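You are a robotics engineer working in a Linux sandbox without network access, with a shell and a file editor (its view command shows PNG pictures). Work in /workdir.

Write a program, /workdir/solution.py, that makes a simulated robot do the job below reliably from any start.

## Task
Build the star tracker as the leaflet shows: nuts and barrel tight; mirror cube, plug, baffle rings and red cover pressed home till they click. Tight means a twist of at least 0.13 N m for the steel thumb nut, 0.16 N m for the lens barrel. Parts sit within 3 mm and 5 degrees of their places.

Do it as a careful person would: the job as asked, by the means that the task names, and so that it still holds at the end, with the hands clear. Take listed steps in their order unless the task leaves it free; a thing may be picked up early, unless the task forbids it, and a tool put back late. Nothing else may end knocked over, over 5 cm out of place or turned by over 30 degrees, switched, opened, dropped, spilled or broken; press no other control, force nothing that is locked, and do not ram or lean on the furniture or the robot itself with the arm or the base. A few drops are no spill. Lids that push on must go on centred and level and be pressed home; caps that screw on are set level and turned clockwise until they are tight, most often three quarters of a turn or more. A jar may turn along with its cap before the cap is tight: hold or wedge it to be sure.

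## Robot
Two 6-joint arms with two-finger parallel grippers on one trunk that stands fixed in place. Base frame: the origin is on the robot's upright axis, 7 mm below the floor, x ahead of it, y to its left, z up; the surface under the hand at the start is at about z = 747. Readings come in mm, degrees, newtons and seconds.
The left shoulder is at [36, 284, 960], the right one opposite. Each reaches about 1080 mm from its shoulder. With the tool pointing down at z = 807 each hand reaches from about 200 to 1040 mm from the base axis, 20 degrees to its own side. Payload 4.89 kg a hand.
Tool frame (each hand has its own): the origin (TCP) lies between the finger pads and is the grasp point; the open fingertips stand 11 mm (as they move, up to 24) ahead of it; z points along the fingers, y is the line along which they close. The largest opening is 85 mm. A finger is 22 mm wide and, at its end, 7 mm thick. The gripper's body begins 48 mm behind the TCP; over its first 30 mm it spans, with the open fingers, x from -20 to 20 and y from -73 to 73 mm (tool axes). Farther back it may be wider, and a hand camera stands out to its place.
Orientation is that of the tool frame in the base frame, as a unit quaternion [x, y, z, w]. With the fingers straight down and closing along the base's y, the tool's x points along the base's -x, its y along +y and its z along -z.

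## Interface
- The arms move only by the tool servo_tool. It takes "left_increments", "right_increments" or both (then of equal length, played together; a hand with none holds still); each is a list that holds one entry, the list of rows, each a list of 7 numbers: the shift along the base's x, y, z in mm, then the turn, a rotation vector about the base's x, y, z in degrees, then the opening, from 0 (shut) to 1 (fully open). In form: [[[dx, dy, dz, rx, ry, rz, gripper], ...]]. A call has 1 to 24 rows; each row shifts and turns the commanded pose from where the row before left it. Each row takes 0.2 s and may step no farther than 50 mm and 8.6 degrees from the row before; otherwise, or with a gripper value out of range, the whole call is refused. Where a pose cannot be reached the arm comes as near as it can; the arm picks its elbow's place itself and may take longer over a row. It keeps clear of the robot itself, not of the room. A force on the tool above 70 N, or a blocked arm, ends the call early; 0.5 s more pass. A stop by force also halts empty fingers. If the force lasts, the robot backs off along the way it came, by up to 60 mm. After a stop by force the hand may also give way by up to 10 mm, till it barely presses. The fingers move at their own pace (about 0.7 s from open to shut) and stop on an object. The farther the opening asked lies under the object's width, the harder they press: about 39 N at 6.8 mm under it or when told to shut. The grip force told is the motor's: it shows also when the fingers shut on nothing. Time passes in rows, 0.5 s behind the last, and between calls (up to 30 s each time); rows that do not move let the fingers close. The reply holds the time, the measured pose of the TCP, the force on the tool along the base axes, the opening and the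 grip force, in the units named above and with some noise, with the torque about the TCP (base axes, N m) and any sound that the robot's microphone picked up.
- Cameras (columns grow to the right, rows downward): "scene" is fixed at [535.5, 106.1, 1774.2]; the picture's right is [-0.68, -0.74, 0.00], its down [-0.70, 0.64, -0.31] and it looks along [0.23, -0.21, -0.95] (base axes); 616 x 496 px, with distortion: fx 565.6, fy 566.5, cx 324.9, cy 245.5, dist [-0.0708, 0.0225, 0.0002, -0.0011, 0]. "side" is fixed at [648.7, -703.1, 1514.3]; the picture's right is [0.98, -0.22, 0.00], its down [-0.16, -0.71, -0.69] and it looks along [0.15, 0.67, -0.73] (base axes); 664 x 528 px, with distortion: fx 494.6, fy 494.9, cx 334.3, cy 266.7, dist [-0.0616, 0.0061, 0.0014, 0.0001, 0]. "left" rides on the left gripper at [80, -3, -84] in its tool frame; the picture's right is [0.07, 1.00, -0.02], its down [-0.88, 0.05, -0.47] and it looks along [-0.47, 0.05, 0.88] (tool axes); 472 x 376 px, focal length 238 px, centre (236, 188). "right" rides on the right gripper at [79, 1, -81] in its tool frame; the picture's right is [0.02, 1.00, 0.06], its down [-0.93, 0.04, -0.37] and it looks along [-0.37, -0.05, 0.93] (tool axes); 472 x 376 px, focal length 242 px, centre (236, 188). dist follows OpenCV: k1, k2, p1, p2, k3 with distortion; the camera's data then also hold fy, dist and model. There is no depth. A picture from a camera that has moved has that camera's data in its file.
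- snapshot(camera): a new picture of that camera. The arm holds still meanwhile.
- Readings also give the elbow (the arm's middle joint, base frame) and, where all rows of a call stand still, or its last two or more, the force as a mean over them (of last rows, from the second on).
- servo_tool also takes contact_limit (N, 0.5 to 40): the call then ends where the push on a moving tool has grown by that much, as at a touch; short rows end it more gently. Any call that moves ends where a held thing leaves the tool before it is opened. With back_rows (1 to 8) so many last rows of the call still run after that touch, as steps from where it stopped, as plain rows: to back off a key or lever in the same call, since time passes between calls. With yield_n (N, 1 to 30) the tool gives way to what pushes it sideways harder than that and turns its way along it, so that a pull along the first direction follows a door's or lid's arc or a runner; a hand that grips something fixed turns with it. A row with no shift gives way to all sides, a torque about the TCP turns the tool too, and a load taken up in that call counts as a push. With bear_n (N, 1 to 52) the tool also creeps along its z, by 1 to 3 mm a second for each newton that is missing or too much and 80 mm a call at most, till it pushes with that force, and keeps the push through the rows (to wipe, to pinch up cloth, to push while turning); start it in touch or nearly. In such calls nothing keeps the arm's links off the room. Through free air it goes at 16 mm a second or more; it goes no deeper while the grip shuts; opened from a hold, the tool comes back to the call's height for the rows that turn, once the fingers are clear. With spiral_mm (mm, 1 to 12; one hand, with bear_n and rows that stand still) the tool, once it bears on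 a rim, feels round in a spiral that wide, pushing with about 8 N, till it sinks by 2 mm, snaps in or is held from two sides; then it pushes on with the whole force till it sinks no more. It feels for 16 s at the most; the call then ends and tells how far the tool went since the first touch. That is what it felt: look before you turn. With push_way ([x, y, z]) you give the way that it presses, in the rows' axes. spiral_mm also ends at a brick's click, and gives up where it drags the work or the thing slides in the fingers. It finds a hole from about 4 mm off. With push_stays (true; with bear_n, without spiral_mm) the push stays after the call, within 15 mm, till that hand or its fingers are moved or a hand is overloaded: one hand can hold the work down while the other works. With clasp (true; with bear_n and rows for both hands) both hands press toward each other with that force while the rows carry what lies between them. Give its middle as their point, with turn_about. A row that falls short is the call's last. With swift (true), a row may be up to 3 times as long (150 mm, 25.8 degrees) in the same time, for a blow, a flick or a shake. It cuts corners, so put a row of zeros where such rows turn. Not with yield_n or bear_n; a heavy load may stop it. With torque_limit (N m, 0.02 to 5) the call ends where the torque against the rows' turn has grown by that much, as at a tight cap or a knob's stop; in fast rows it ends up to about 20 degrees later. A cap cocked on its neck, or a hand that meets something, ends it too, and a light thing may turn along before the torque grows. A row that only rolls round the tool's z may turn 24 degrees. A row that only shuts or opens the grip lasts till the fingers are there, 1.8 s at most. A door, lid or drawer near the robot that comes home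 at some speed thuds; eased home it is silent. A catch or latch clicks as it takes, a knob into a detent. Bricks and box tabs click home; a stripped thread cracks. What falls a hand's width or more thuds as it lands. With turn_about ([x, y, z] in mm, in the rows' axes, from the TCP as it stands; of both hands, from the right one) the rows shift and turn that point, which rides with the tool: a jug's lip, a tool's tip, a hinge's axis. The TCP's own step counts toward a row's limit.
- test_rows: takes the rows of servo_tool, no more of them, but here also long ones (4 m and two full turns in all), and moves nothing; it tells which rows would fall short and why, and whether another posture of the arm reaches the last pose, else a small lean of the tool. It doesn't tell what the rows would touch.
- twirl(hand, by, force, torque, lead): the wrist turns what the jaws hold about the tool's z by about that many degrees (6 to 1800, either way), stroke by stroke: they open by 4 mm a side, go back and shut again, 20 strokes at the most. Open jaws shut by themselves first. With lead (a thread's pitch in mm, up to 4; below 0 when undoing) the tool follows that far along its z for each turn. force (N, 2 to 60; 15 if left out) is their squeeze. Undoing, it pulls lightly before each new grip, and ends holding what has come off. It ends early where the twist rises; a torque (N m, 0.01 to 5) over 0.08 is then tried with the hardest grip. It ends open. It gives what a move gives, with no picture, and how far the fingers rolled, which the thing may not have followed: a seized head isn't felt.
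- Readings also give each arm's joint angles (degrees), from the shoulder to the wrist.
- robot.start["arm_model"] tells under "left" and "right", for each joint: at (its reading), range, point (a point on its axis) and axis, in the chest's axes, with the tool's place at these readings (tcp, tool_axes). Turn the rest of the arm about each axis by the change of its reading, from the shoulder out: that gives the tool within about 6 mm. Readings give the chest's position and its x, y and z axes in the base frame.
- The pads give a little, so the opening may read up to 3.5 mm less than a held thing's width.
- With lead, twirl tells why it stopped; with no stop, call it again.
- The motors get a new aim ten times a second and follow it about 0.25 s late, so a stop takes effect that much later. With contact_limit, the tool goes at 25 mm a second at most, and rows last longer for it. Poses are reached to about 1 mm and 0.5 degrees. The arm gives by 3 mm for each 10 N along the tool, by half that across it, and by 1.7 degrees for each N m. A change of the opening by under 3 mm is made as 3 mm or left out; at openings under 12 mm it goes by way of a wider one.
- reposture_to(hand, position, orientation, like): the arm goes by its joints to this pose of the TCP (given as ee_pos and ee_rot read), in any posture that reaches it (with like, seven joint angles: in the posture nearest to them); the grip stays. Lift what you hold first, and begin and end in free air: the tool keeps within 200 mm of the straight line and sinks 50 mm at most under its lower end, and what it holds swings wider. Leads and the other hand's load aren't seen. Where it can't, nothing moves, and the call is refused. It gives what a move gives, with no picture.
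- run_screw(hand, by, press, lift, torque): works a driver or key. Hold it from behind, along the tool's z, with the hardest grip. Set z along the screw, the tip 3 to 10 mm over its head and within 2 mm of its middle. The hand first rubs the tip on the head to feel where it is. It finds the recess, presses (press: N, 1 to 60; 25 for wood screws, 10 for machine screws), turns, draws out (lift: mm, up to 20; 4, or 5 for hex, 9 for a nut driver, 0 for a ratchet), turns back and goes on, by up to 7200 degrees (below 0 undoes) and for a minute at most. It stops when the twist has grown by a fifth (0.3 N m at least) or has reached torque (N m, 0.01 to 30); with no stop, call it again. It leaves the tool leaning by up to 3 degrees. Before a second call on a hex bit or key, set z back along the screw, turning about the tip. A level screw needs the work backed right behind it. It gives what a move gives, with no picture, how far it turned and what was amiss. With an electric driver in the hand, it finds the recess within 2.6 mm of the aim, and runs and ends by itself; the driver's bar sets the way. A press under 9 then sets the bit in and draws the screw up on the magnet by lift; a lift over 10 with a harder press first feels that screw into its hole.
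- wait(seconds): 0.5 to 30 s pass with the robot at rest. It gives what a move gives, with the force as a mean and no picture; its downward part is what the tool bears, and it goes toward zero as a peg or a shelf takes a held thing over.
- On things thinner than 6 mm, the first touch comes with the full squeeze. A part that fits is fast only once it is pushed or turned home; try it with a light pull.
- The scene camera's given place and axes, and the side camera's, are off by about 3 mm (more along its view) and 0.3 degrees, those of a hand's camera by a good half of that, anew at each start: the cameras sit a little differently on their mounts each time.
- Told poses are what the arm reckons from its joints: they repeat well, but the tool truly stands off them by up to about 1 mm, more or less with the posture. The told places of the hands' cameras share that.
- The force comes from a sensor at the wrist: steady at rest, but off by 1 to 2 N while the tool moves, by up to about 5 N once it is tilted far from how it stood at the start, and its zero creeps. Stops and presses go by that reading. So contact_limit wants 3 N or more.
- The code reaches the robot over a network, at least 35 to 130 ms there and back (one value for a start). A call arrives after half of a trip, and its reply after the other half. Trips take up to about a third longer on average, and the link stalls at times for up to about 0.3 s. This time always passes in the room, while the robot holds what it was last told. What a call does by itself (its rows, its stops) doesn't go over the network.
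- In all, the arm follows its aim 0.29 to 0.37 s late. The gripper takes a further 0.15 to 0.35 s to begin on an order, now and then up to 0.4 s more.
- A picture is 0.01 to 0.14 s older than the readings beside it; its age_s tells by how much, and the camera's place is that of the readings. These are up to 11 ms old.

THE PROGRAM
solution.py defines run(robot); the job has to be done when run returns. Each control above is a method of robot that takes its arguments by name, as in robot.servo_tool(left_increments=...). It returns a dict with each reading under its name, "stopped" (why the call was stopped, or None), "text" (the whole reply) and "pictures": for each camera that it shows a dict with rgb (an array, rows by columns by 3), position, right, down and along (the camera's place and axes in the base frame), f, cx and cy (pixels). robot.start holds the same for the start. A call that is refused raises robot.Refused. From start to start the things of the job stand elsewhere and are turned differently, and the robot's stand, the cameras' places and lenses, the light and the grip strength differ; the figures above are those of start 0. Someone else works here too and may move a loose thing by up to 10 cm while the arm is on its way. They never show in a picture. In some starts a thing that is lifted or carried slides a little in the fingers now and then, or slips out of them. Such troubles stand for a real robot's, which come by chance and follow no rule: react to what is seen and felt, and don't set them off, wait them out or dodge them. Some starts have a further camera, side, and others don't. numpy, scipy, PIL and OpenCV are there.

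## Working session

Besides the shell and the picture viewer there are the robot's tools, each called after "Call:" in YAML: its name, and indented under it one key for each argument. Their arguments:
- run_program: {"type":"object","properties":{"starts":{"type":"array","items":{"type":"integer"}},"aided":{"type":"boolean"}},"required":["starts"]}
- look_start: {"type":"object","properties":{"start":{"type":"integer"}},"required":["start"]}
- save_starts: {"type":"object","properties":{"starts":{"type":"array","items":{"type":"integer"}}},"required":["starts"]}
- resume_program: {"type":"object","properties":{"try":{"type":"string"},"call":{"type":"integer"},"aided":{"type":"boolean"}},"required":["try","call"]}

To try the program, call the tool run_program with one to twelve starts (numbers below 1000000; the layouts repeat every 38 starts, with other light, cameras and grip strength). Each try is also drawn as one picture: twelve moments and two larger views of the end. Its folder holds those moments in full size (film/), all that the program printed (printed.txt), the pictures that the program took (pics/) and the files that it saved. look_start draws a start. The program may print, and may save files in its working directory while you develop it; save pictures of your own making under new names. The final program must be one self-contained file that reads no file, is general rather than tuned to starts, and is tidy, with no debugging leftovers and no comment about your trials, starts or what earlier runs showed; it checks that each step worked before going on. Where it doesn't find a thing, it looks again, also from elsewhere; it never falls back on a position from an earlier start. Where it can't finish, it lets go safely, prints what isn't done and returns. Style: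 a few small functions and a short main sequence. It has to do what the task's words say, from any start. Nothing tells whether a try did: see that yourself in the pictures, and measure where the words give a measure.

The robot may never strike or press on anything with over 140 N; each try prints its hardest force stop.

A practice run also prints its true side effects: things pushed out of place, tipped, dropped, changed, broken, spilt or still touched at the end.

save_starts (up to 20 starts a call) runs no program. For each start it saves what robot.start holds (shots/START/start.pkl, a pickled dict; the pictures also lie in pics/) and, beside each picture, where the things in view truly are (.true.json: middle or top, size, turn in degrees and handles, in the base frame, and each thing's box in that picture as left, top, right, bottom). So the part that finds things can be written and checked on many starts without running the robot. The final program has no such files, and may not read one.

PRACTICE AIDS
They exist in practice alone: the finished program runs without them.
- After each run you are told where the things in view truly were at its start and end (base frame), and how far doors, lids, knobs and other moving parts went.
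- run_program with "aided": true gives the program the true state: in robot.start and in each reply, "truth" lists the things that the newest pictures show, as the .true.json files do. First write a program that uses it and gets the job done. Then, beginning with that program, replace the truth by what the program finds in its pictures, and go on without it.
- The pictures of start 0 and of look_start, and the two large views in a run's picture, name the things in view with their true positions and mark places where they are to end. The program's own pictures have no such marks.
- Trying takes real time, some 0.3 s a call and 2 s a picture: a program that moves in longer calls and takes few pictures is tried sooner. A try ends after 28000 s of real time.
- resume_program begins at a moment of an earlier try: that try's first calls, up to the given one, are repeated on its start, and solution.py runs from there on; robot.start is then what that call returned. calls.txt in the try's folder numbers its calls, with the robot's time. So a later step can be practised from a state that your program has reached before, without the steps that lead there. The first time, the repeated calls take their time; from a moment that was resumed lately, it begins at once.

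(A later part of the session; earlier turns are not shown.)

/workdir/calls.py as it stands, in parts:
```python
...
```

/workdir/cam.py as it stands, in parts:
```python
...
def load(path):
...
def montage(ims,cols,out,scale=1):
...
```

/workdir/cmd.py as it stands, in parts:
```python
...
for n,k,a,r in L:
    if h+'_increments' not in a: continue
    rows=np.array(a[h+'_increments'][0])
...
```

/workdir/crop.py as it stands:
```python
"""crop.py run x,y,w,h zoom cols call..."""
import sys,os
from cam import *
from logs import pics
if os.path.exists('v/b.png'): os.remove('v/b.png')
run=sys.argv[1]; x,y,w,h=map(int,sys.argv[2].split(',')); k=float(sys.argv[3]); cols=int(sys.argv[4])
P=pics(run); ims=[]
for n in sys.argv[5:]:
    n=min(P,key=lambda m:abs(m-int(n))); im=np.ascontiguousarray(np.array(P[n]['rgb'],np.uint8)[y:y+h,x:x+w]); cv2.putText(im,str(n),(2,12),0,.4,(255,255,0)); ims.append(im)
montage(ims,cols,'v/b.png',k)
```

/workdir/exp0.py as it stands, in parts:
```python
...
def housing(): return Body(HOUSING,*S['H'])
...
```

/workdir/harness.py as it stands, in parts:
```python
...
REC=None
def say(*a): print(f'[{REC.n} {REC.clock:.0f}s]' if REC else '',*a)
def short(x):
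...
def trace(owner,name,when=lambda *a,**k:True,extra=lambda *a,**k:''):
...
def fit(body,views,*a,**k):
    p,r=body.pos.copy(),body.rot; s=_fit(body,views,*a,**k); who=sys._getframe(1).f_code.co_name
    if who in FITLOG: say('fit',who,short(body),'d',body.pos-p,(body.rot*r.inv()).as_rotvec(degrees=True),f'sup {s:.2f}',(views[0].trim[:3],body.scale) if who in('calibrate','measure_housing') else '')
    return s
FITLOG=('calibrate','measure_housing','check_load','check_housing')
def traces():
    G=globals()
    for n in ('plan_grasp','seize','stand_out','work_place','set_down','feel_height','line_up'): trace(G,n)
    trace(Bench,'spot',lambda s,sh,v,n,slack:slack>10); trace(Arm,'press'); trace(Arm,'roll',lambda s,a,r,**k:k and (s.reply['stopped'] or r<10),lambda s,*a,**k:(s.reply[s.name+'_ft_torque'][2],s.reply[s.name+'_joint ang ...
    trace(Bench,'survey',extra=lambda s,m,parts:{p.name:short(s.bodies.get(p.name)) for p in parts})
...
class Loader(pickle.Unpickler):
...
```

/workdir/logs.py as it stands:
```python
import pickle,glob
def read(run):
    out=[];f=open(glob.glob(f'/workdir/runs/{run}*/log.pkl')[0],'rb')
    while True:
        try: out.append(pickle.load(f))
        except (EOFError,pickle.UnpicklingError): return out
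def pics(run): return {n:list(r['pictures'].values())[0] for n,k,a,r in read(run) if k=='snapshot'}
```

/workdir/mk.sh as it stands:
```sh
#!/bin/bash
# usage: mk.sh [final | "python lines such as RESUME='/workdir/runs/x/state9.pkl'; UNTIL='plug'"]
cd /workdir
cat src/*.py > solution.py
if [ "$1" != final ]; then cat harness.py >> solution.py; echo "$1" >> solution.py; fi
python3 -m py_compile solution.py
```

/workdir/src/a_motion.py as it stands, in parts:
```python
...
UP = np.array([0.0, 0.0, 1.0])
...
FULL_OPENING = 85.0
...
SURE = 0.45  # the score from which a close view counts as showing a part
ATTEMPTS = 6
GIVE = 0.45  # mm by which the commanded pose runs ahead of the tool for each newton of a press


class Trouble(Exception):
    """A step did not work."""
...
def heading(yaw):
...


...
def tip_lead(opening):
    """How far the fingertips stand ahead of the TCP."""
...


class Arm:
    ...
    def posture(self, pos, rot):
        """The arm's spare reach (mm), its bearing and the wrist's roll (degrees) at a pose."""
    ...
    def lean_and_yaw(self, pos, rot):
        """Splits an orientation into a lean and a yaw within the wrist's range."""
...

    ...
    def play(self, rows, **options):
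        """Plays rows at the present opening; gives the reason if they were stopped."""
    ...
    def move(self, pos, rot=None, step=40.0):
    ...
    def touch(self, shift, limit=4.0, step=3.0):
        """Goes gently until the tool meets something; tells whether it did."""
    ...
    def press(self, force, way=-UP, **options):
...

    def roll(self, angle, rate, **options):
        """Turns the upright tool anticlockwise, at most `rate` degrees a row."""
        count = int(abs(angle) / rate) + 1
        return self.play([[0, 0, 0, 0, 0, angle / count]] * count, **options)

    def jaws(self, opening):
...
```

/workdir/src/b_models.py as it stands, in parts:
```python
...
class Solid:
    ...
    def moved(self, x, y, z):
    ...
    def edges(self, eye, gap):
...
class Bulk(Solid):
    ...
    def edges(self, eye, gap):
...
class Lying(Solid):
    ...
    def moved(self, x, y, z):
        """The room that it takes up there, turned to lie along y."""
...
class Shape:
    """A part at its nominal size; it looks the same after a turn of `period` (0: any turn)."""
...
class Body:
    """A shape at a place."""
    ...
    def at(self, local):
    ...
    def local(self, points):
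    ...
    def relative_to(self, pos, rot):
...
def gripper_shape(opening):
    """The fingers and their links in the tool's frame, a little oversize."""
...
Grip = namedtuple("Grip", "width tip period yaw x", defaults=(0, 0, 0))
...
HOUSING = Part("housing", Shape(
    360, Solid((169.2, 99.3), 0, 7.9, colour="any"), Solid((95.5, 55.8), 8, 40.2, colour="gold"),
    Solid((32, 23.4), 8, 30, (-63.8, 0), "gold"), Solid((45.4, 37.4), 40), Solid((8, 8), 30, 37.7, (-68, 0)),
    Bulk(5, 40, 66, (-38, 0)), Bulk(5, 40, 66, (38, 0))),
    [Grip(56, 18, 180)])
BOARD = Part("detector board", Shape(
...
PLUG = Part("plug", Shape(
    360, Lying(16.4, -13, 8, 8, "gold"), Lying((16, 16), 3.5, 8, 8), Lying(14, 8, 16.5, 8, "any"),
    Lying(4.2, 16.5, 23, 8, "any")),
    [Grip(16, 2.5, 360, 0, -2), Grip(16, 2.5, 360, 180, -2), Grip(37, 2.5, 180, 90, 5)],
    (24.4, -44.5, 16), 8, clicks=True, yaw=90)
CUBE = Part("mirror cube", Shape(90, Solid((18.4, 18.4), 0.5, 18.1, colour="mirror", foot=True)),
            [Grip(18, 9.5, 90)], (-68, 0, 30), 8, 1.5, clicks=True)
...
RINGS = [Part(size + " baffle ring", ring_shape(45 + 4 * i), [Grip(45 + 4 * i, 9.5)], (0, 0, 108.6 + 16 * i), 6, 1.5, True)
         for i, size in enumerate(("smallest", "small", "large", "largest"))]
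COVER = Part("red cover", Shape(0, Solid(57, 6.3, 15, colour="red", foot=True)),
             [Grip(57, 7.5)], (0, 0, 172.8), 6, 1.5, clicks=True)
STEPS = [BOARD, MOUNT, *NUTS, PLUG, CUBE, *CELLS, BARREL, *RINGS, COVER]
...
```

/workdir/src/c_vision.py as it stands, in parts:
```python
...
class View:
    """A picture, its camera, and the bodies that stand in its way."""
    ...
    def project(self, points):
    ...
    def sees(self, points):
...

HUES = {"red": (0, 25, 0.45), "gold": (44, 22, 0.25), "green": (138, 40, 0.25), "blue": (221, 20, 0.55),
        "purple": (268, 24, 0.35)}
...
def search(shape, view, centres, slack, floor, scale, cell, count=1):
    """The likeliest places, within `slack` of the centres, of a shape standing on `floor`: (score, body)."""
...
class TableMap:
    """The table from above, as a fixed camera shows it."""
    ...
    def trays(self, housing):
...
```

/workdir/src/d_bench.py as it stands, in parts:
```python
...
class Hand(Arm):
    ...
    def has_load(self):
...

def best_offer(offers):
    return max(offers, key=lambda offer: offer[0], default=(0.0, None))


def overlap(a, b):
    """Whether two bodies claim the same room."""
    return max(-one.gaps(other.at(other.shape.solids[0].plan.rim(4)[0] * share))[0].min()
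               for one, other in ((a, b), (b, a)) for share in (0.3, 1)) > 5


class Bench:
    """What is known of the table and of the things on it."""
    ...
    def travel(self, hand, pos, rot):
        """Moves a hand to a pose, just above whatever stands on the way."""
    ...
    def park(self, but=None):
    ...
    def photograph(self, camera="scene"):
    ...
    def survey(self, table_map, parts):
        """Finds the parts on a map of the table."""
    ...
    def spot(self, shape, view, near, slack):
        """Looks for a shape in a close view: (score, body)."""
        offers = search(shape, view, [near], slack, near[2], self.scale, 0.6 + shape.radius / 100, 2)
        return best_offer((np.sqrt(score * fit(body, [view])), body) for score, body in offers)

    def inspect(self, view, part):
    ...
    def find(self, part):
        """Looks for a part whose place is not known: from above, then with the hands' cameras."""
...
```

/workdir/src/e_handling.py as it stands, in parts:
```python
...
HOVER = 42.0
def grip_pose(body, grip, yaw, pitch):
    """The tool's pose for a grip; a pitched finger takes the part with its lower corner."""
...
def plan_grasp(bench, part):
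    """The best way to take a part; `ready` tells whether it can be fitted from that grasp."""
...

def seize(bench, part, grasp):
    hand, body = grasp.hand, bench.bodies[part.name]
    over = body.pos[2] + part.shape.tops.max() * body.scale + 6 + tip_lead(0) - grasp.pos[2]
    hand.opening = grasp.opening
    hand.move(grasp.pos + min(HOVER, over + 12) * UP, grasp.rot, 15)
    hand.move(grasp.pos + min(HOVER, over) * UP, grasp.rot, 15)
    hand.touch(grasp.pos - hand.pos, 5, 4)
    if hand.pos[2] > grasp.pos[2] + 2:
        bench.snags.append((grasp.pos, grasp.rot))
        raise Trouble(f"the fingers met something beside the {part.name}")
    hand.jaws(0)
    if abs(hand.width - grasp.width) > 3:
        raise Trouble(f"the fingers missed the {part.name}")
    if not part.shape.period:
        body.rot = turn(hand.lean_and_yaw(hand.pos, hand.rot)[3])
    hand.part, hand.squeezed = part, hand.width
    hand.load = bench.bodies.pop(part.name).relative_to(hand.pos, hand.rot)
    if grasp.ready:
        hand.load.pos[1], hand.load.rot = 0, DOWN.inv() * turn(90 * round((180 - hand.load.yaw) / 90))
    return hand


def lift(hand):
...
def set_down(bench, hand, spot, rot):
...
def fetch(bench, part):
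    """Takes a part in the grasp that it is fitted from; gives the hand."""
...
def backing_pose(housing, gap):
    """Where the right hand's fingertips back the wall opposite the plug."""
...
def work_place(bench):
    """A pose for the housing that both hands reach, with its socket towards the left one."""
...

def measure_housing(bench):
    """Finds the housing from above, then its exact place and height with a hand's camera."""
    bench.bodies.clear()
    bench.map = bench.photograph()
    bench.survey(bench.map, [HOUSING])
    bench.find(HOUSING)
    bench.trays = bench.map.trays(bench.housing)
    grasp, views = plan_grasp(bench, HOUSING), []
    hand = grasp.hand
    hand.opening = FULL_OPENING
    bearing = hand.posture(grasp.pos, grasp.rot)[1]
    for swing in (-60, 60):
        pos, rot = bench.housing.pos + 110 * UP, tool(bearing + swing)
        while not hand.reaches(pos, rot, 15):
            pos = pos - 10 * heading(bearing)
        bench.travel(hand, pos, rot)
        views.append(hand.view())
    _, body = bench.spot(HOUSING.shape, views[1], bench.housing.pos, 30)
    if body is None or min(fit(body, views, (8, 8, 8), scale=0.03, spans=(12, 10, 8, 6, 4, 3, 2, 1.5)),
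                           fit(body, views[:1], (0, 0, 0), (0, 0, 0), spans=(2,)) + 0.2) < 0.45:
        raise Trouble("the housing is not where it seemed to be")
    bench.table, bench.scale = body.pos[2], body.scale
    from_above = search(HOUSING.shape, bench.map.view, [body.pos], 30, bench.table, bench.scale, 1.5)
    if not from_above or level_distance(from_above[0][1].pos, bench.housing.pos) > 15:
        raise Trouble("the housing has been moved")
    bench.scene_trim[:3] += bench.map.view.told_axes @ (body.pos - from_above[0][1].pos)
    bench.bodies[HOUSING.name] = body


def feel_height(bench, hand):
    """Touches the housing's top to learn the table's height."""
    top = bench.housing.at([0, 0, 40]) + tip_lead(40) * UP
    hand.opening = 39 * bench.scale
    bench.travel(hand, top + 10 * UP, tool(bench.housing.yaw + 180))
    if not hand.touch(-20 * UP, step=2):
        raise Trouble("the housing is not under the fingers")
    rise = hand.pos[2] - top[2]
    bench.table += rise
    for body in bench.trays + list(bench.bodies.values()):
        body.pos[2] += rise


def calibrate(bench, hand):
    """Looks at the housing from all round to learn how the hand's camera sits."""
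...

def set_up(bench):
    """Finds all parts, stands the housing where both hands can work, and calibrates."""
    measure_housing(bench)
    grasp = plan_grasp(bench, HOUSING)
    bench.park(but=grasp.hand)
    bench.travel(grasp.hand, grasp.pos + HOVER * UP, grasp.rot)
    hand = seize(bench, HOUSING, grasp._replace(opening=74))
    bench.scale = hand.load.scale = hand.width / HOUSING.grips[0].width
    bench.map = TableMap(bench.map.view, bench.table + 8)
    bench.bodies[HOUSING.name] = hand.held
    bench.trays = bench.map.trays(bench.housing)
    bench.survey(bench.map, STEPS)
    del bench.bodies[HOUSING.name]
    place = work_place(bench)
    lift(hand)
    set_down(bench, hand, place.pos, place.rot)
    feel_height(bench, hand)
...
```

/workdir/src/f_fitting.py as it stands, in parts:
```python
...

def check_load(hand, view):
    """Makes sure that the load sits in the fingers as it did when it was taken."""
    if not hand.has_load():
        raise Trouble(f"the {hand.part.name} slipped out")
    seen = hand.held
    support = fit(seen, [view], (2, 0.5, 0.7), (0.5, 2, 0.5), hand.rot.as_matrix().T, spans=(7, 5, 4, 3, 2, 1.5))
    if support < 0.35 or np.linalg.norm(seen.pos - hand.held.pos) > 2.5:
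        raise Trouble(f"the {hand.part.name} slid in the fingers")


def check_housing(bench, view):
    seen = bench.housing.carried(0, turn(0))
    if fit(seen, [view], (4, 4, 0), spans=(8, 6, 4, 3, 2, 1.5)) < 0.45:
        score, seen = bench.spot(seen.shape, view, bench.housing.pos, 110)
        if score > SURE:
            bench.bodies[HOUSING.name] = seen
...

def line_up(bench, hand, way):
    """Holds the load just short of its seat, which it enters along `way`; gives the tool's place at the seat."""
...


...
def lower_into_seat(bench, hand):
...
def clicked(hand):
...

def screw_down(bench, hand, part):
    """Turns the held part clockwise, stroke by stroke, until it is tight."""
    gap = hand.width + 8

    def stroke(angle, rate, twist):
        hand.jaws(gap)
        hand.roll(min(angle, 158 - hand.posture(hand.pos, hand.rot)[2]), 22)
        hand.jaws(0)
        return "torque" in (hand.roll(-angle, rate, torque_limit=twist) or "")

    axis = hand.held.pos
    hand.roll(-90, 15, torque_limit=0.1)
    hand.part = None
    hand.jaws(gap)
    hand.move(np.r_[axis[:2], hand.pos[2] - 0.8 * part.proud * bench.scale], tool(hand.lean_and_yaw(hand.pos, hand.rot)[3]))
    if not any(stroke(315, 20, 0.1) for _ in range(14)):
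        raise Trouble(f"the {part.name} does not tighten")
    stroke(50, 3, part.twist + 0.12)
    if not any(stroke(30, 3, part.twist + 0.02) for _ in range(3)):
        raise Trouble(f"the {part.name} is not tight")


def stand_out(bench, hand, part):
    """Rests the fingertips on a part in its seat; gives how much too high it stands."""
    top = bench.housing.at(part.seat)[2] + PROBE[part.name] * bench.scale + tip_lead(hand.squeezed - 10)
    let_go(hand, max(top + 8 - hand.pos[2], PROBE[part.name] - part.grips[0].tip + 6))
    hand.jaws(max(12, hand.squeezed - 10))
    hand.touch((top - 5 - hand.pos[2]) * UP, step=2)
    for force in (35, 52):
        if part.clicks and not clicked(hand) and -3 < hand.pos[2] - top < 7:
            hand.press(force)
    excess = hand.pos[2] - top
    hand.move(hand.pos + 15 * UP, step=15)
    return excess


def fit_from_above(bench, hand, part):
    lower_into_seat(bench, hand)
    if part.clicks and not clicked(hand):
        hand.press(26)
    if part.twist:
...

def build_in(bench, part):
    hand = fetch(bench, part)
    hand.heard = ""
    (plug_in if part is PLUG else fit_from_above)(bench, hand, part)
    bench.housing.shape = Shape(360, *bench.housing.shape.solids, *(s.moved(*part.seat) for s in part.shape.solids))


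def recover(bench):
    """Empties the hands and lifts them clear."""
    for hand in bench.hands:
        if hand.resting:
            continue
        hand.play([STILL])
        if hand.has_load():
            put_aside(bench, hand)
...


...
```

```bash
cd /workdir && python3 calls.py 012_start0 216 228 | cut -c1-190; sed -n '/===== smallest/,$p' runs/012_start0/out.txt | cut -c1-170 | head -14;  python3 calls.py 012_start0 406 416 | cut -c1-190; python3 calls.py 012_start0 382 391 | cut -c1-160; python3 crop.py 012_start0 0,0,472,376 1 3 192 199 206 237 239 279
```

```text
216 475.6 l servo 1 cmd [-0.2 -3.7 -0.7 -0.1  0.1  0.2] err [-0.3 -0.  -0.6] at [716.3  21.3 787.5] F [0.9, 0.1, 0.5] Tz -0.03 w 14.7  
217 481.8 r servo 24 cmd [ 266.6  466.  -156.2   24.8  -19.6   86.7] err [-0.8  0.1 -0.8] at [714.9 -83.5 843.4] F [-0.6, 0.8, 1.2] Tz -0.06 w 40.5  
218 482.9 r servo 2 cmd [  0.    0.  -57.9   0.    0.    0. ] err [ 0.6 -0.1  0.9] at [715.5 -83.6 786.4] F [-0.1, 0.9, 1.4] Tz -0.04 w 40.5  
219 485.1 r servo 9 cmd [0.1 9.  0.  0.  0.  0. ] err [-0.5 -4.4  0. ] at [715.1 -79.  786.4] F [0.1, 1.3, 1.3] Tz -0.04 w 40.5 cont=3 stopped in row 8 (right hand): the force on the tool ch
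220 488.0 l servo 13 cmd [ -0.1 -12.    0.    0.    0.   -0. ] err [ 0.1  4.9 -0.2] at [716.3  14.2 787.2] F [0.5, 0.8, 0.6] Tz -0.04 w 14.7 cont=3 stopped in row 11 (left hand): the force o
221 489.8 l servo 5 cmd [0. 0. 0. 0. 0. 0.] err [ 0.8 -2.4  0.5] at [717.1  11.8 787.7] F [-0.2, 6.6, 1.3] Tz -0.01 w 14.7 bear=8  
222 491.6 l servo 5 cmd [0. 0. 0. 0. 0. 0.] err [-0.2 -3.4  0.5] at [716.9   8.4 788.2] F [1.1, 12.5, 3.4] Tz 0.0 w 14.7 bear=16  
223 493.4 l servo 5 cmd [0. 0. 0. 0. 0. 0.] err [ 0.4 -7.5  0.2] at [717.3   0.9 788.4] F [-1.2, 19.1, 3.9] Tz 0.01 w 14.7 bear=25  snap
224 494.4 r servo 1 cmd [ -0.1 -10.    0.    0.    0.    0. ] err [-0.9  4.9 -0.1] at [714.6 -88.4 786.6] F [-2.6, 1.8, 1.5] Tz -0.03 w 40.7  
225 500.0 r servo 24 cmd [-264.6 -461.6  213.4  -24.9   19.6  -86.5] err [ 1.  -0.7  0.1] at [ 451.  -550.7 1000.1] F [0.2, 0.5, 0.3] Tz -0.01 w 40.5  
226 500.9 r servo 1 cmd [0. 0. 0. 0. 0. 0.] err [0.1 0.1 0. ] at [ 451.1 -550.6 1000.1] F [0.3, 0.5, 0.0] Tz -0.01 w 40.5  
227 502.3 l servo 1 cmd [0. 0. 0. 0. 0. 0.] err [-0.7 -0.8 -1. ] at [716.3  -5.2 787.3] F [0.4, 0.4, 1.0] Tz -0.03 w 22.8  
228 504.5 l servo 7 cmd [ 0.1 11.2 50.   0.   0.  -0. ] err [-0.3 -0.3 -0.5] at [716.1   5.7 836.8] F [0.0, 0.0, 0.3] Tz -0.02 w 22.8  
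[395 846s] ===== smallest baffle ring 09:41:23 cpu 36
[395 846s] plan_grasp  smallest baffle ring  -> right c1.0 [ 902.2 -386.2  782.5] [ 0.  0. 45.] o12 True 
[397 851s] spot  smallest baffle ring  [ 902.2 -386.2  751.6] 15  -> 0.91 [ 900.7 -385.2  751.6]/-0.0 
[397 851s] spot  small baffle ring  [ 902.2 -386.2  751.6] 15  -> 0.64 [ 899.9 -387.1  751.6]/-0.0 
[397 851s] spot  large baffle ring  [ 902.2 -386.2  751.6] 15  -> 0.53 [ 899.1 -389.   751.6]/-0.0 
[397 851s] spot  largest baffle ring  [ 902.2 -386.2  751.6] 15  -> 0.41 [ 900.6 -391.1  751.6]/-0.0 
[397 851s] plan_grasp  smallest baffle ring  -> right c0.3 [ 900.7 -385.2  782.5] [ 0.  0. 45.] o12 True 
[401 858s] seize  smallest baffle ring right c0.3 [ 900.7 -385.2  782.5] [ 0.  0. 45.] o12 True  -> r[ 900.8 -385.8  782.4]w42.1 
[404 864s] fit check_load [745.  -39.7 878.8]/-0.3 d [ 0.4  0.  -0.4] [-0.1 -1.2  0. ] sup 0.88 
[404 864s] fit check_housing [744.  -38.6 747.3]/173.6 d [-0.3  0.6  0. ] [ 0.   0.  -6.1] sup 0.76 
[407 867s] line_up  r[743.2 -38.9 887.9]w42.1 [-0. -0. -1.]  -> [743.5 -38.6 879.7] 
[409 871s] press r[743.7 -38.5 880.8]w42.1 8  ->  
[410 872s] press r[743.9 -38.5 879.5]w42.1 26  ->  
[415 882s] HEARD snap
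406 866.2 r servo 1 cmd [-0.3 -0.4 -4.6 -0.2 -0.2 -0.3] err [-0.2 -0.2  0.2] at [743.3 -38.8 892.5] F [-0.2, 0.4, -0.4] Tz 0.02 w 42.1  
407 867.2 r servo 1 cmd [ 0.2  0.2 -4.2  0.1  0.1  0.2] err [-0.3 -0.3 -0.4] at [743.2 -38.9 887.9] F [0.6, 0.2, 0.1] Tz 0.0 w 42.1  
408 868.9 r servo 4 cmd [  0.    0.  -10.8   0.    0.   -0. ] err [0.2 0.2 3.9] at [743.4 -38.7 881. ] F [0.4, 0.7, 1.5] Tz 0.0 w 42.1 cont=4.0 stopped in row 4 (right hand): the force on th
409 870.7 r servo 5 cmd [0. 0. 0. 0. 0. 0.] err [ 0.3  0.2 -0.2] at [743.7 -38.5 880.8] F [-0.4, 0.2, 7.7] Tz 0.0 w 42.1 bear=8  
410 872.5 r servo 5 cmd [0. 0. 0. 0. 0. 0.] err [ 0.2  0.  -1.3] at [743.9 -38.5 879.5] F [-3.2, -0.7, 24.2] Tz 0.0 w 42.1 bear=26  
411 874.1 r servo 1 cmd [0. 0. 0. 0. 0. 0.] err [ 0.1 -0.1 -0.7] at [744.  -38.6 878.8] F [-0.1, 0.3, 0.7] Tz 0.01 w 50.8  
412 875.6 r servo 4 cmd [ 0.   0.  32.9  0.  -0.  -0. ] err [ -0.7   0.6 -12.1] at [743.3 -38.  899.6] F [0.5, 0.3, -0.2] Tz -0.03 w 50.8  
413 877.0 r servo 1 cmd [0. 0. 0. 0. 0. 0.] err [ 0.5 -0.3 -0.1] at [743.8 -38.3 899.5] F [0.4, 0.0, 0.0] Tz -0.02 w 31.5  
414 878.7 r servo 6 cmd [  0.    0.  -11.8   0.   -0.    0. ] err [0. 0. 6.] at [743.8 -38.3 893.7] F [-0.1, 0.3, 1.6] Tz 0.01 w 31.5 cont=4.0 stopped in row 5 (right hand): the force on the
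415 881.6 r servo 5 cmd [0. 0. 0. 0. 0. 0.] err [-0.5  0.1 -2.7] at [743.3 -38.2 891. ] F [-6.1, -2.6, 32.5] Tz -0.03 w 38.4 bear=35  snap
416 882.4 r servo 3 cmd [ 0.   0.  30.8 -0.   0.   0. ] err [  0.2  -0.3 -28.9] at [743.5 -38.5 892.9] F [0.1, -0.3, -0.2] Tz -0.02 w 22.8 stopped in row 2 (right hand): the held thing left 
382 824.3 r servo 16 cmd [   0.    0.    0.    0.    0. -315.] err [-0.2  0.1 -0.3] at [744.  -38.5 857.5] F [0.6, 0.2, 1.1] Tz -0.12 w 42.1 torq=0.1 stopped in
383 825.7 r servo 1 cmd [0. 0. 0. 0. 0. 0.] err [ 0.  -0.1  0. ] at [744.  -38.6 857.5] F [-0.1, -0.4, 0.6] Tz -0.02 w 50.4  
384 827.1 r servo 3 cmd [ 0.  0.  0.  0.  0. 50.] err [0.1 0.  0. ] at [744.1 -38.6 857.5] F [-0.4, 0.1, -0.1] Tz -0.01 w 50.4  
385 829.6 r servo 1 cmd [0. 0. 0. 0. 0. 0.] err [-0.1  0.   0. ] at [744.  -38.6 857.5] F [-0.1, -0.1, 0.2] Tz -0.01 w 42.1  
386 832.3 r servo 17 cmd [  0.   0.   0.   0.   0. -50.] err [0.  0.1 0. ] at [744.  -38.5 857.5] F [0.0, 0.4, 0.1] Tz -0.3 w 42.1 torq=0.28 stopped in row 6 (r
387 833.7 r servo 1 cmd [0. 0. 0. 0. 0. 0.] err [0. 0. 0.] at [744.  -38.5 857.5] F [0.3, 0.3, 0.4] Tz -0.01 w 50.4  
388 834.9 r servo 2 cmd [ 0.  0.  0.  0.  0. 30.] err [0.1 0.  0. ] at [744.1 -38.5 857.5] F [-0.1, -0.5, 0.2] Tz -0.02 w 50.4  
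389 837.1 r servo 1 cmd [0. 0. 0. 0. 0. 0.] err [ 0.  -0.1  0. ] at [744.1 -38.6 857.5] F [0.4, -0.2, 0.0] Tz -0.01 w 42.1  
390 838.1 r servo 11 cmd [  0.   0.   0.   0.   0. -30.] err [0. 0. 0.] at [744.1 -38.6 857.5] F [0.5, 0.0, 0.1] Tz -0.3 w 42.1 torq=0.18 stopped in row 2 (righ
391 839.5 r servo 1 cmd [0. 0. 0. 0. 0. 0.] err [0. 0. 0.] at [744.1 -38.6 857.5] F [0.5, -0.1, 0.2] Tz 0.0 w 50.4  
```

View /workdir/v/b.png

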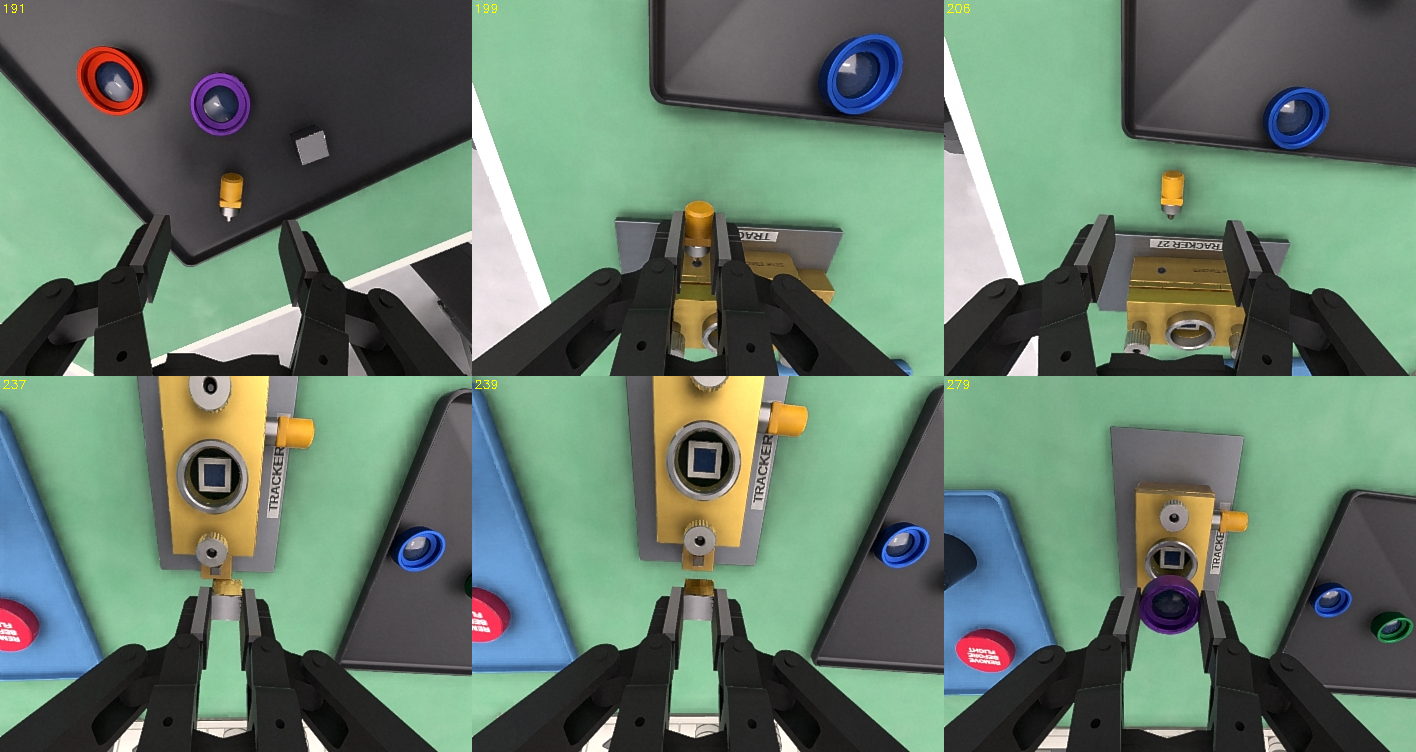

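```bash
cd /workdir && python3 calls.py 009 457 700 | grep -B1 bear | grep -v "^--" | cut -c1-12,70-190 | head -40; echo; python3 calls.py 012_start5 400 450 | grep -B1 -A1 "bear=[235]"| cut -c1-12,70-190; rm v/b.png; python3 crop.py 012_start0 120,60,240,200 2.5 2 397 404
```

```text
404 799.3 r 764.3 -23.1 877.7] F [-2.9, -1.1, 8.0] Tz 0.0 w 44.0 bear=8  
405 801.0 r 764.5 -23.3 874.5] F [-4.9, -2.3, 22.6] Tz 0.04 w 44.0 bear=26  snap
406 803.1 r 764.4 -23.3 874.6] F [-0.9, -0.1, 0.3] Tz 0.02 w 52.1  
--
435 848.9 r 764.4 -22.9 893. ] F [-1.4, -0.6, 8.0] Tz 0.03 w 47.9 bear=8  
436 850.6 r 764.6 -22.9 890.2] F [-2.3, -2.0, 22.5] Tz 0.04 w 47.9 bear=26  
437 852.3 r 764.8 -23.  889.4] F [-0.5, 0.2, 0.9] Tz 0.02 w 56.0  
--
440 856.9 r 2  6. ] at [764.  -23.1 905.9] F [-1.2, -0.6, 1.5] Tz 0.02 w 38.1 cont=4.0 stopped in row 6 (right hand): the force on th
441 859.2 r 764.  -22.8 901.1] F [-5.8, -2.0, 27.8] Tz 0.02 w 51.5 bear=35  snap
442 860.2 r 0.  -18.5] at [763.8 -22.8 913.4] F [-0.9, -0.1, 0.0] Tz 0.0 w 35.6 stopped in row 3 (right hand): the held thing left th
```

View /workdir/v/b.png

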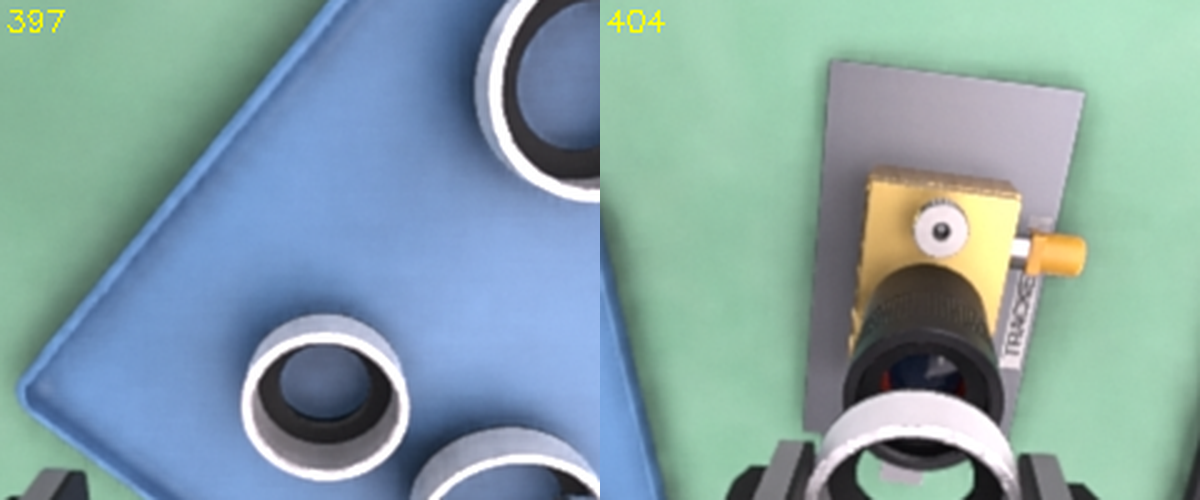

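```bash
cd /workdir && cat > dev.py <<'E'
"""common dev prelude: exec(open('dev.py').read())"""
import sys,json,glob
exec(''.join(open(f).read() for f in sorted(glob.glob('/workdir/src/*.py')))+open('/workdir/harness.py').read())
from cam import load,montage
from logs import read
FITLOG=()
def state(run,n):
    """bench at the last checkpoint before call n, hands at call n, and the view of call n"""
    global REC
    d=glob.glob(f'/workdir/runs/{run}*')[0]; L=read(run)
    k=max(m for m in (int(f.split('state')[-1][:-4]) for f in glob.glob(d+'/state*.pkl')) if m<=n)
    b=Loader(open(f'{d}/state{k}.pkl','rb')).load()[2]; v=h=None
    for m,kind,a,r in L:
        if m>n: break
        for g in b.hands:
            if g.name+'_increments' in a: g.reply=r
        if kind=='snapshot':
            h=next((g for g in b.hands if g.name==a['camera']),None); p=r['pictures'][a['camera']]
            v=View(p,h.trim,[Body(gripper_shape(h.width),h.pos,h.rot)]) if h else View(p,b.scene_trim)
    return b,h,v
def overlay(v,bodies,half=40,k=6,centre=None):
    c=np.round(v.project(bodies[0].pos if centre is None else centre)).astype(int); M=np.array([[k,0,k*(half-c[0])],[0,k,k*(half-c[1])]],float)
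    im=cv2.warpAffine(np.array(v.picture['rgb'],np.uint8),M,(2*half*k,2*half*k),flags=cv2.INTER_CUBIC)
    for B in bodies:
        P=B.at(B.shape.edges(B.local(v.eye),1.5)[0]); P=P[v.sees(P)]
        for q in v.project(P): cv2.circle(im,tuple((M@[*q,1]).astype(int)),1,(255,0,255),-1)
    return im
if os.path.exists('/workdir/v/b.png'): os.remove('/workdir/v/b.png')
E
cat > t8.py <<'E'
exec(open('dev.py').read())
ims=[]
for run,n,near in (('012_start0',191,None),('012_start0',206,[721.2,50.4,747.3]),('012_start5',None,None)):
    if n is None: n=int([l for l in open(f'runs/{run}/out.txt') if 'spot  plug' in l][0].split()[0][1:])
    b,h,v=state(run,n); near=b.bodies['plug'].pos if near is None else np.array(near)
    sc,B=b.spot(PLUG.shape,v,near,15); print(sc,short(B),fit(B,[v])); ims.append(overlay(v,[B],30,8,B.at([5,0,8])))
montage(ims,3,'v/b.png')
E
python3 t8.py; grep -h "plug\|check_load" runs/012_start[05]/out.txt | grep -A3 "spot  plug" | cut -c1-150
```

```text
0.5164793555675735 [739.2 309.6 751.6]/143.2 0.5462184873949579
0.5675502293118371 [721.7  50.2 747.3]/-89.8 0.5726495726495726
0.6365361025354137 [749.5 430.7 742.8]/-164.1 0.7894736842105263
[191 436s] spot  plug  [742.4 310.5 751.6] 15  -> 0.52 [739.2 309.6 751.6]/143.2 
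[191 436s] plan_grasp  plug  -> left c0.9 [740.7 308.5 778. ] [  0.    0.  143.2] o12 True 
[195 443s] seize  plug left c0.9 [740.7 308.5 778. ] [  0.    0.  143.2] o12 True  -> l[740.9 308.6 777.8]w14.7 
[199 452s] fit check_load [716.4  31.2 774.4]/-90.5 d [ 0.2  3.2 -0.4] [ 0.4  0.  -0.1] sup 0.76 
--
[206 462s] spot  plug  [721.2  50.4 747.3] 15  -> 0.56 [721.7  50.2 747.3]/-89.9 
[206 462s] plan_grasp  plug  -> left c0.5 [721.7  52.1 773.7] [  0.    0.  -89.9] o12 True 
[210 469s] seize  plug left c0.5 [721.7  52.1 773.7] [  0.    0.  -89.9] o12 True  -> l[722.   52.3 773.1]w14.7 
[213 472s] fit check_load [717.4  27.  774.6]/-90.9 d [ 0.  -0.3  0.1] [-1.4  0.   0. ] sup 0.39 
--
[196 428s] spot  plug  [750.9 433.  742.8] 15  -> 0.64 [749.5 430.7 742.8]/-164.1 
[196 428s] plan_grasp  plug  -> left c14.0 [751.4 431.2 769.4] [ 0.   0.  15.9] o12 False 
[200 434s] seize  plug left c14.0 [751.4 431.2 769.4] [ 0.   0.  15.9] o12 False  -> l[751.6 430.9 768.7]w15.7 
[205 444s] plan_grasp  plug  -> left c1.7 [732.  430.4 769.4] [  0.   0. -90.] o12 True 
[208 451s] spot  plug  [732.  428.4 742.8] 15  -> 0.55 [733.3 423.4 742.8]/-90.2 
[208 451s] plan_grasp  plug  -> left c0.7 [733.3 425.4 769.4] [  0.    0.  -90.2] o12 True 
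[212 457s] seize  plug left c0.7 [733.3 425.4 769.4] [  0.    0.  -90.2] o12 True  -> l[733.1 425.4 769.8]w15.7 
[215 463s] fit check_load [742.7  49.2 766.3]/-90.1 d [-0.  -0.5  0.1] [-0.7 -0.   0. ] sup 0.33 
--
[222 472s] spot  plug  [742.8  82.8 738.5] 15  -> 0.52 [742.7  82.7 738.5]/-89.5 
[222 472s] plan_grasp  plug  -> left c0.5 [742.6  84.6 765.1] [  0.    0.  -89.5] o12 True 
[226 478s] seize  plug left c0.5 [742.6  84.6 765.1] [  0.    0.  -89.5] o12 True  -> l[743.   83.9 765.5]w15.7 
[229 482s] fit check_load [741.8  48.4 767.4]/-90.1 d [-0.2 -1.6  0.2] [ 0.2 -0.  -0. ] sup 0.43 
```

View /workdir/v/b.png

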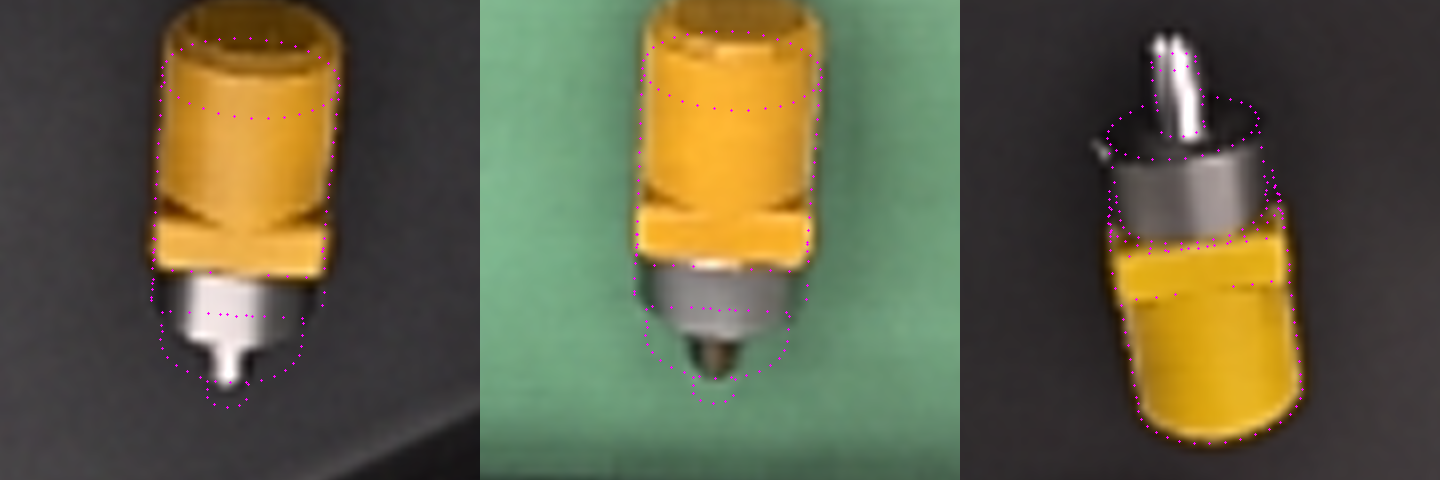

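```bash
cd /workdir && cat > ed.py <<'E'
"""tiny edit helpers: sub(file letter, old, new), put(file letter, first marker, end marker, text)"""
import glob
def _p(k): return glob.glob(f'/workdir/src/{k}_*.py')[0] if len(k)==1 else '/workdir/'+k
def sub(k,a,b):
    s=open(_p(k)).read(); assert s.count(a)==1,(s.count(a),a); open(_p(k),'w').write(s.replace(a,b))
def put(k,a,b,t):
    s=open(_p(k)).read(); i=s.index(a); j=s.index(b,i+1) if b else len(s); open(_p(k),'w').write(s[:i]+t+s[j:])
E
python3 - <<'E'
from ed import *
put('d','def best_offer','def overlap','')
sub('c','HUES = {','''def best_offer(offers):
    return max(offers, key=lambda offer: offer[0], default=(0.0, None))


def best_fit(body, view, offsets=AROUND, **options):
    """Fits from several first guesses, as edges that run side by side can mislead: (support, body)."""
    guesses = [Body(body.shape, body.at(offset), body.rot, body.scale) for offset in offsets]
    return best_offer((fit(guess, [view], **options), guess) for guess in guesses)


HUES = {''')
sub('a','ATTEMPTS = 6\n','ATTEMPTS = 6\nAROUND = np.array([[0, 0, 0], [4, 0, 0], [-4, 0, 0], [0, 4, 0], [0, -4, 0]], float)\n')
sub('d','''        return best_offer((np.sqrt(score * fit(body, [view])), body) for score, body in offers)
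''','''        fits = [(score, *best_fit(body, view)) for score, body in offers]
        return best_offer((np.sqrt(score * support), body) for score, support, body in fits)
''')
sub('a','''    def roll(self''','''    def relax(self):
        self.play([[0, 0, 0.01, 0, 0, 0]])

    def roll(self''')
sub('b','[Grip(56, 18, 180)]','[Grip(56, 21, 180)]')
sub('e','def seize(bench, part, grasp):','def seize(bench, part, grasp, tolerance=3.0):')
sub('e','abs(hand.width - grasp.width) > 3:','abs(hand.width - grasp.width) > tolerance:')
put('e','def measure_housing','def feel_height','''def take_housing(bench):
    """Finds and grips the housing; its width gives the parts' scale, and so the table's height."""
    bench.bodies.clear()
    bench.map = bench.photograph()
    bench.survey(bench.map, [HOUSING])
    bench.find(HOUSING)
    bench.trays = bench.map.trays(bench.housing)
    grasp = plan_grasp(bench, HOUSING)
    grasp.hand.opening = FULL_OPENING
    bench.travel(grasp.hand, grasp.pos + 1.3 * HOVER * UP, grasp.rot)
    view = grasp.hand.view()
    score, body = best_offer(bench.spot(HOUSING.shape, view, bench.housing.pos + rise * UP, 35)
                             for rise in range(-24, 25, 8))
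    if score < SURE or fit(body, [view], (3, 3, 5)) < 0.55:
        raise Trouble("the housing is not where it seemed to be")
    bench.bodies[HOUSING.name] = body
    grasp = plan_grasp(bench, HOUSING)
    bench.park(but=grasp.hand)
    bench.travel(grasp.hand, grasp.pos + HOVER * UP, grasp.rot)
    hand = seize(bench, HOUSING, grasp._replace(opening=74), tolerance=7)
    bench.scale = hand.width / HOUSING.grips[0].width
    body = Body(body.shape, view.eye + (body.pos - view.eye) * bench.scale / body.scale, body.rot, bench.scale)
    bench.table, hand.load = body.pos[2], body.relative_to(hand.pos, hand.rot)
    return hand


def map_parts(bench, housing):
    """Corrects the scene camera by the housing's measured place, then finds the trays and the parts."""
    view = bench.map.view
    _, seen = best_offer(search(housing.shape, view, [housing.pos], 30, bench.table, bench.scale, 1.5))
    if seen is None or best_fit(seen, view)[0] < SURE:
        raise Trouble("the housing has been moved")
    bench.scene_trim[:3] += view.told_axes @ (housing.pos - seen.pos)
    bench.map = TableMap(view, bench.table + 8)
    bench.bodies[HOUSING.name], bench.trays = housing, bench.map.trays(housing)
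    bench.survey(bench.map, STEPS)
    del bench.bodies[HOUSING.name]


def check_housing(bench, view):
    """Measures the housing anew; if it is not at its place, looks for it and tells so."""
    support, seen = best_fit(bench.housing, view, np.vstack([AROUND, 2.2 * AROUND[1:]]), spans=(8, 6, 4, 3, 2, 1.5))
    if support < 0.58:
        score, seen = bench.spot(seen.shape, view, bench.housing.pos, 110)
        if score < SURE:
            _, seen = best_offer(bench.photograph().find(bench.housing.shape, bench.table, bench.scale))
    bench.bodies[HOUSING.name] = seen or bench.housing
    return support >= 0.58


''')
put('e','def set_up',None,'''def set_up(bench):
    """Finds all parts, stands the housing where both hands can work, and calibrates."""
    hand = take_housing(bench)
    map_parts(bench, hand.held)
    place = work_place(bench)
    lift(hand)
    set_down(bench, hand, place.pos, place.rot)
    hand.move(hand.pos + 20 * UP)
    if not check_housing(bench, hand.view()):
        raise Trouble("the housing is not where it was set down")
    feel_height(bench, hand)
    for hand in sorted(bench.hands, key=lambda hand: hand.name == "left"):
        calibrate(bench, hand)
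''')
put('f','def check_load','def line_up','''def check_load(hand, view):
    """Makes sure that the load sits in the fingers as it did when it was taken."""
    if not hand.has_load():
        raise Trouble(f"the {hand.part.name} slipped out")
    held = hand.held
    support, seen = best_fit(held, view, hand.load.rot.inv().apply(AROUND[:, [0, 2, 1]]), shift=(2, 0.5, 0.7),
                             tilt=(0.5, 3, 0.5), axes=hand.rot.as_matrix().T, spans=(7, 5, 4, 3, 2, 1.5))
    in_place = fit(held, [view], (1, 0.5, 0.5), (0.5, 1, 0.5), hand.rot.as_matrix().T)
    if in_place < max(0.35, support - 0.08) or np.linalg.norm(held.pos - hand.held.pos) > 2:
        if support > 0.5:
            hand.load = seen.relative_to(hand.pos, hand.rot)
        raise Trouble(f"the {hand.part.name} slid in the fingers")


''')
put('f','def screw_down','def build_in','''def screw_down(bench, hand, part):
    """Turns a part in its seat clockwise, stroke by stroke, until it is tight."""
    grip = part.grips[0]
    gap = grip.width * bench.scale + 8

    def stroke(angle, rate, twist):
        hand.roll(min(angle, 158 - hand.posture(hand.pos, hand.rot)[2]), 22)
        hand.jaws(0)
        if abs(hand.width + 8 - gap) > 3:
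            raise Trouble(f"the fingers missed the {part.name}")
        stopped = hand.roll(-angle, rate, torque_limit=twist)
        hand.jaws(gap)
        return "torque" in (stopped or "")

    hand.move(*grip_pose(bench.seated, grip, hand.lean_and_yaw(hand.pos, hand.rot)[3], 0), step=8)
    if not any(stroke(315, 20, 0.1) for _ in range(14)):
        raise Trouble(f"the {part.name} does not tighten")
    stroke(50, 3, part.twist + 0.08)
    if not any(stroke(30, 2, part.twist + 0.02) for _ in range(3)):
        raise Trouble(f"the {part.name} is not tight")


def press_home(bench, hand, part):
    """Rests the fingertips on a part in its seat, presses till it clicks, and checks its height."""
    width = part.grips[0].width
    height = max(solid.high for solid in part.shape.solids if abs(2 * solid.half[1] - width) < 1)
    opening = 0 if part in (CUBE, COVER) else max(12, width * bench.scale - (20 if part in RINGS else 10))
    top = bench.seated.at([0, 0, height]) + tip_lead(opening) * UP
    hand.relax()
    hand.move(np.r_[top[:2], max(top[2], hand.pos[2] + height - part.grips[0].tip) + 7], step=10)
    hand.jaws(opening)
    hand.touch(top - 5 * UP - hand.pos, step=2)
    for force in (36, 52):
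        if part.clicks and not clicked(hand) and -2 < hand.pos[2] - top[2] < 7:
            hand.press(force)
            hand.relax()
    excess = hand.pos[2] - top[2]
    hand.opening += 4
    hand.move(hand.pos + 15 * UP, step=15)
    if not clicked(hand) and abs(excess) > (0.8 if part.clicks else 2.5):
        raise Trouble(f"the {part.name} does not sit in its place")


def set_in(bench, hand, part):
    """Puts the load into its seat from above and lets go of it."""
    lower_into_seat(bench, hand)
    if part.clicks and not clicked(hand):
        hand.press(26)
    if part.twist:
        hand.roll(-90, 15, torque_limit=0.1)
    hand.relax()
    release(bench, hand)


def release(bench, hand):
    seat = np.r_[hand.held.pos[:2], bench.housing.at(hand.part.seat)[2]]
    bench.fitter, bench.seated = hand, Body(hand.part.shape, seat, bench.housing.rot, bench.scale)
    hand.part = None
    hand.jaws(hand.width + 8)


def plug_in(bench, hand, part):
    """Pushes the plug into its socket while the other hand backs the housing."""
    backer, way = bench.hands[1], heading(bench.housing.yaw + part.yaw)
    line_up(bench, hand, way)
    backer.opening = 40
    bench.travel(backer, *backing_pose(bench.housing, 6))
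    backer.touch(-9 * way, 3, 1)
    hand.touch(12 * way, 3, 1)
    for force in (8, 16, 25, 35, 45, 52):
        if not clicked(hand):
            hand.press(force, way)
    hand.relax()
    if not clicked(hand):
        hand.move(hand.pos - 20 * way, step=8)
    backer.move(backer.pos + 10 * way)
    bench.park(but=hand)
    if not clicked(hand):
        raise Trouble("the plug did not click")
    release(bench, hand)
    hand.move(hand.pos + 50 * UP, step=10)


''')
put('f','def build_in','def recover','''def build_in(bench, part):
    if bench.seated is None:
        hand = fetch(bench, part)
        hand.heard = ""
        (plug_in if part is PLUG else set_in)(bench, hand, part)
    if part.twist:
        screw_down(bench, bench.fitter, part)
    if part is not PLUG:
        press_home(bench, bench.fitter, part)
    bench.seated = None
    bench.housing.shape = Shape(360, *bench.housing.shape.solids, *(s.moved(*part.seat) for s in part.shape.solids))


''')
sub('f','''    hand.relax()
    hand.move(np.r_[top''','''    hand.move(np.r_[top''')
sub('a','''    def relax(self):
        self.play([[0, 0, 0.01, 0, 0, 0]])
''','''    def relax(self):
        """Takes back what is left of a press."""
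        strain, self.strain = self.strain, np.zeros(3)
        if strain.any():
            self.play([[*-strain, 0, 0, 0]])
''')
sub('harness.py',"'stand_out',","'press_home',")
sub('harness.py',"FITLOG=('calibrate','measure_housing','check_load','check_housing')","FITLOG=('calibrate','take_housing','check_load')\n_best_fit=best_fit\ndef best_fit(body,*a,**k):\n    s,B=_best_fit(body,*a,**k); who=sys._getframe(1).f_code.co_name\n    if FITLOG and who in('check_load','check_housing','map_parts'): say('best',who,short(B),'d',B.pos-body.pos,(B.rot*body.rot.inv()).as_rotvec(degrees=True),f'sup {s:.2f}')\n    return s,B")
sub('harness.py',"('calibrate','measure_housing')","('calibrate',)")
sub('harness.py',"trace(Arm,'press');","trace(Arm,'press',extra=lambda s,*a,**k:s.force);")
E
./mk.sh ""
```

```text
(no output)
```

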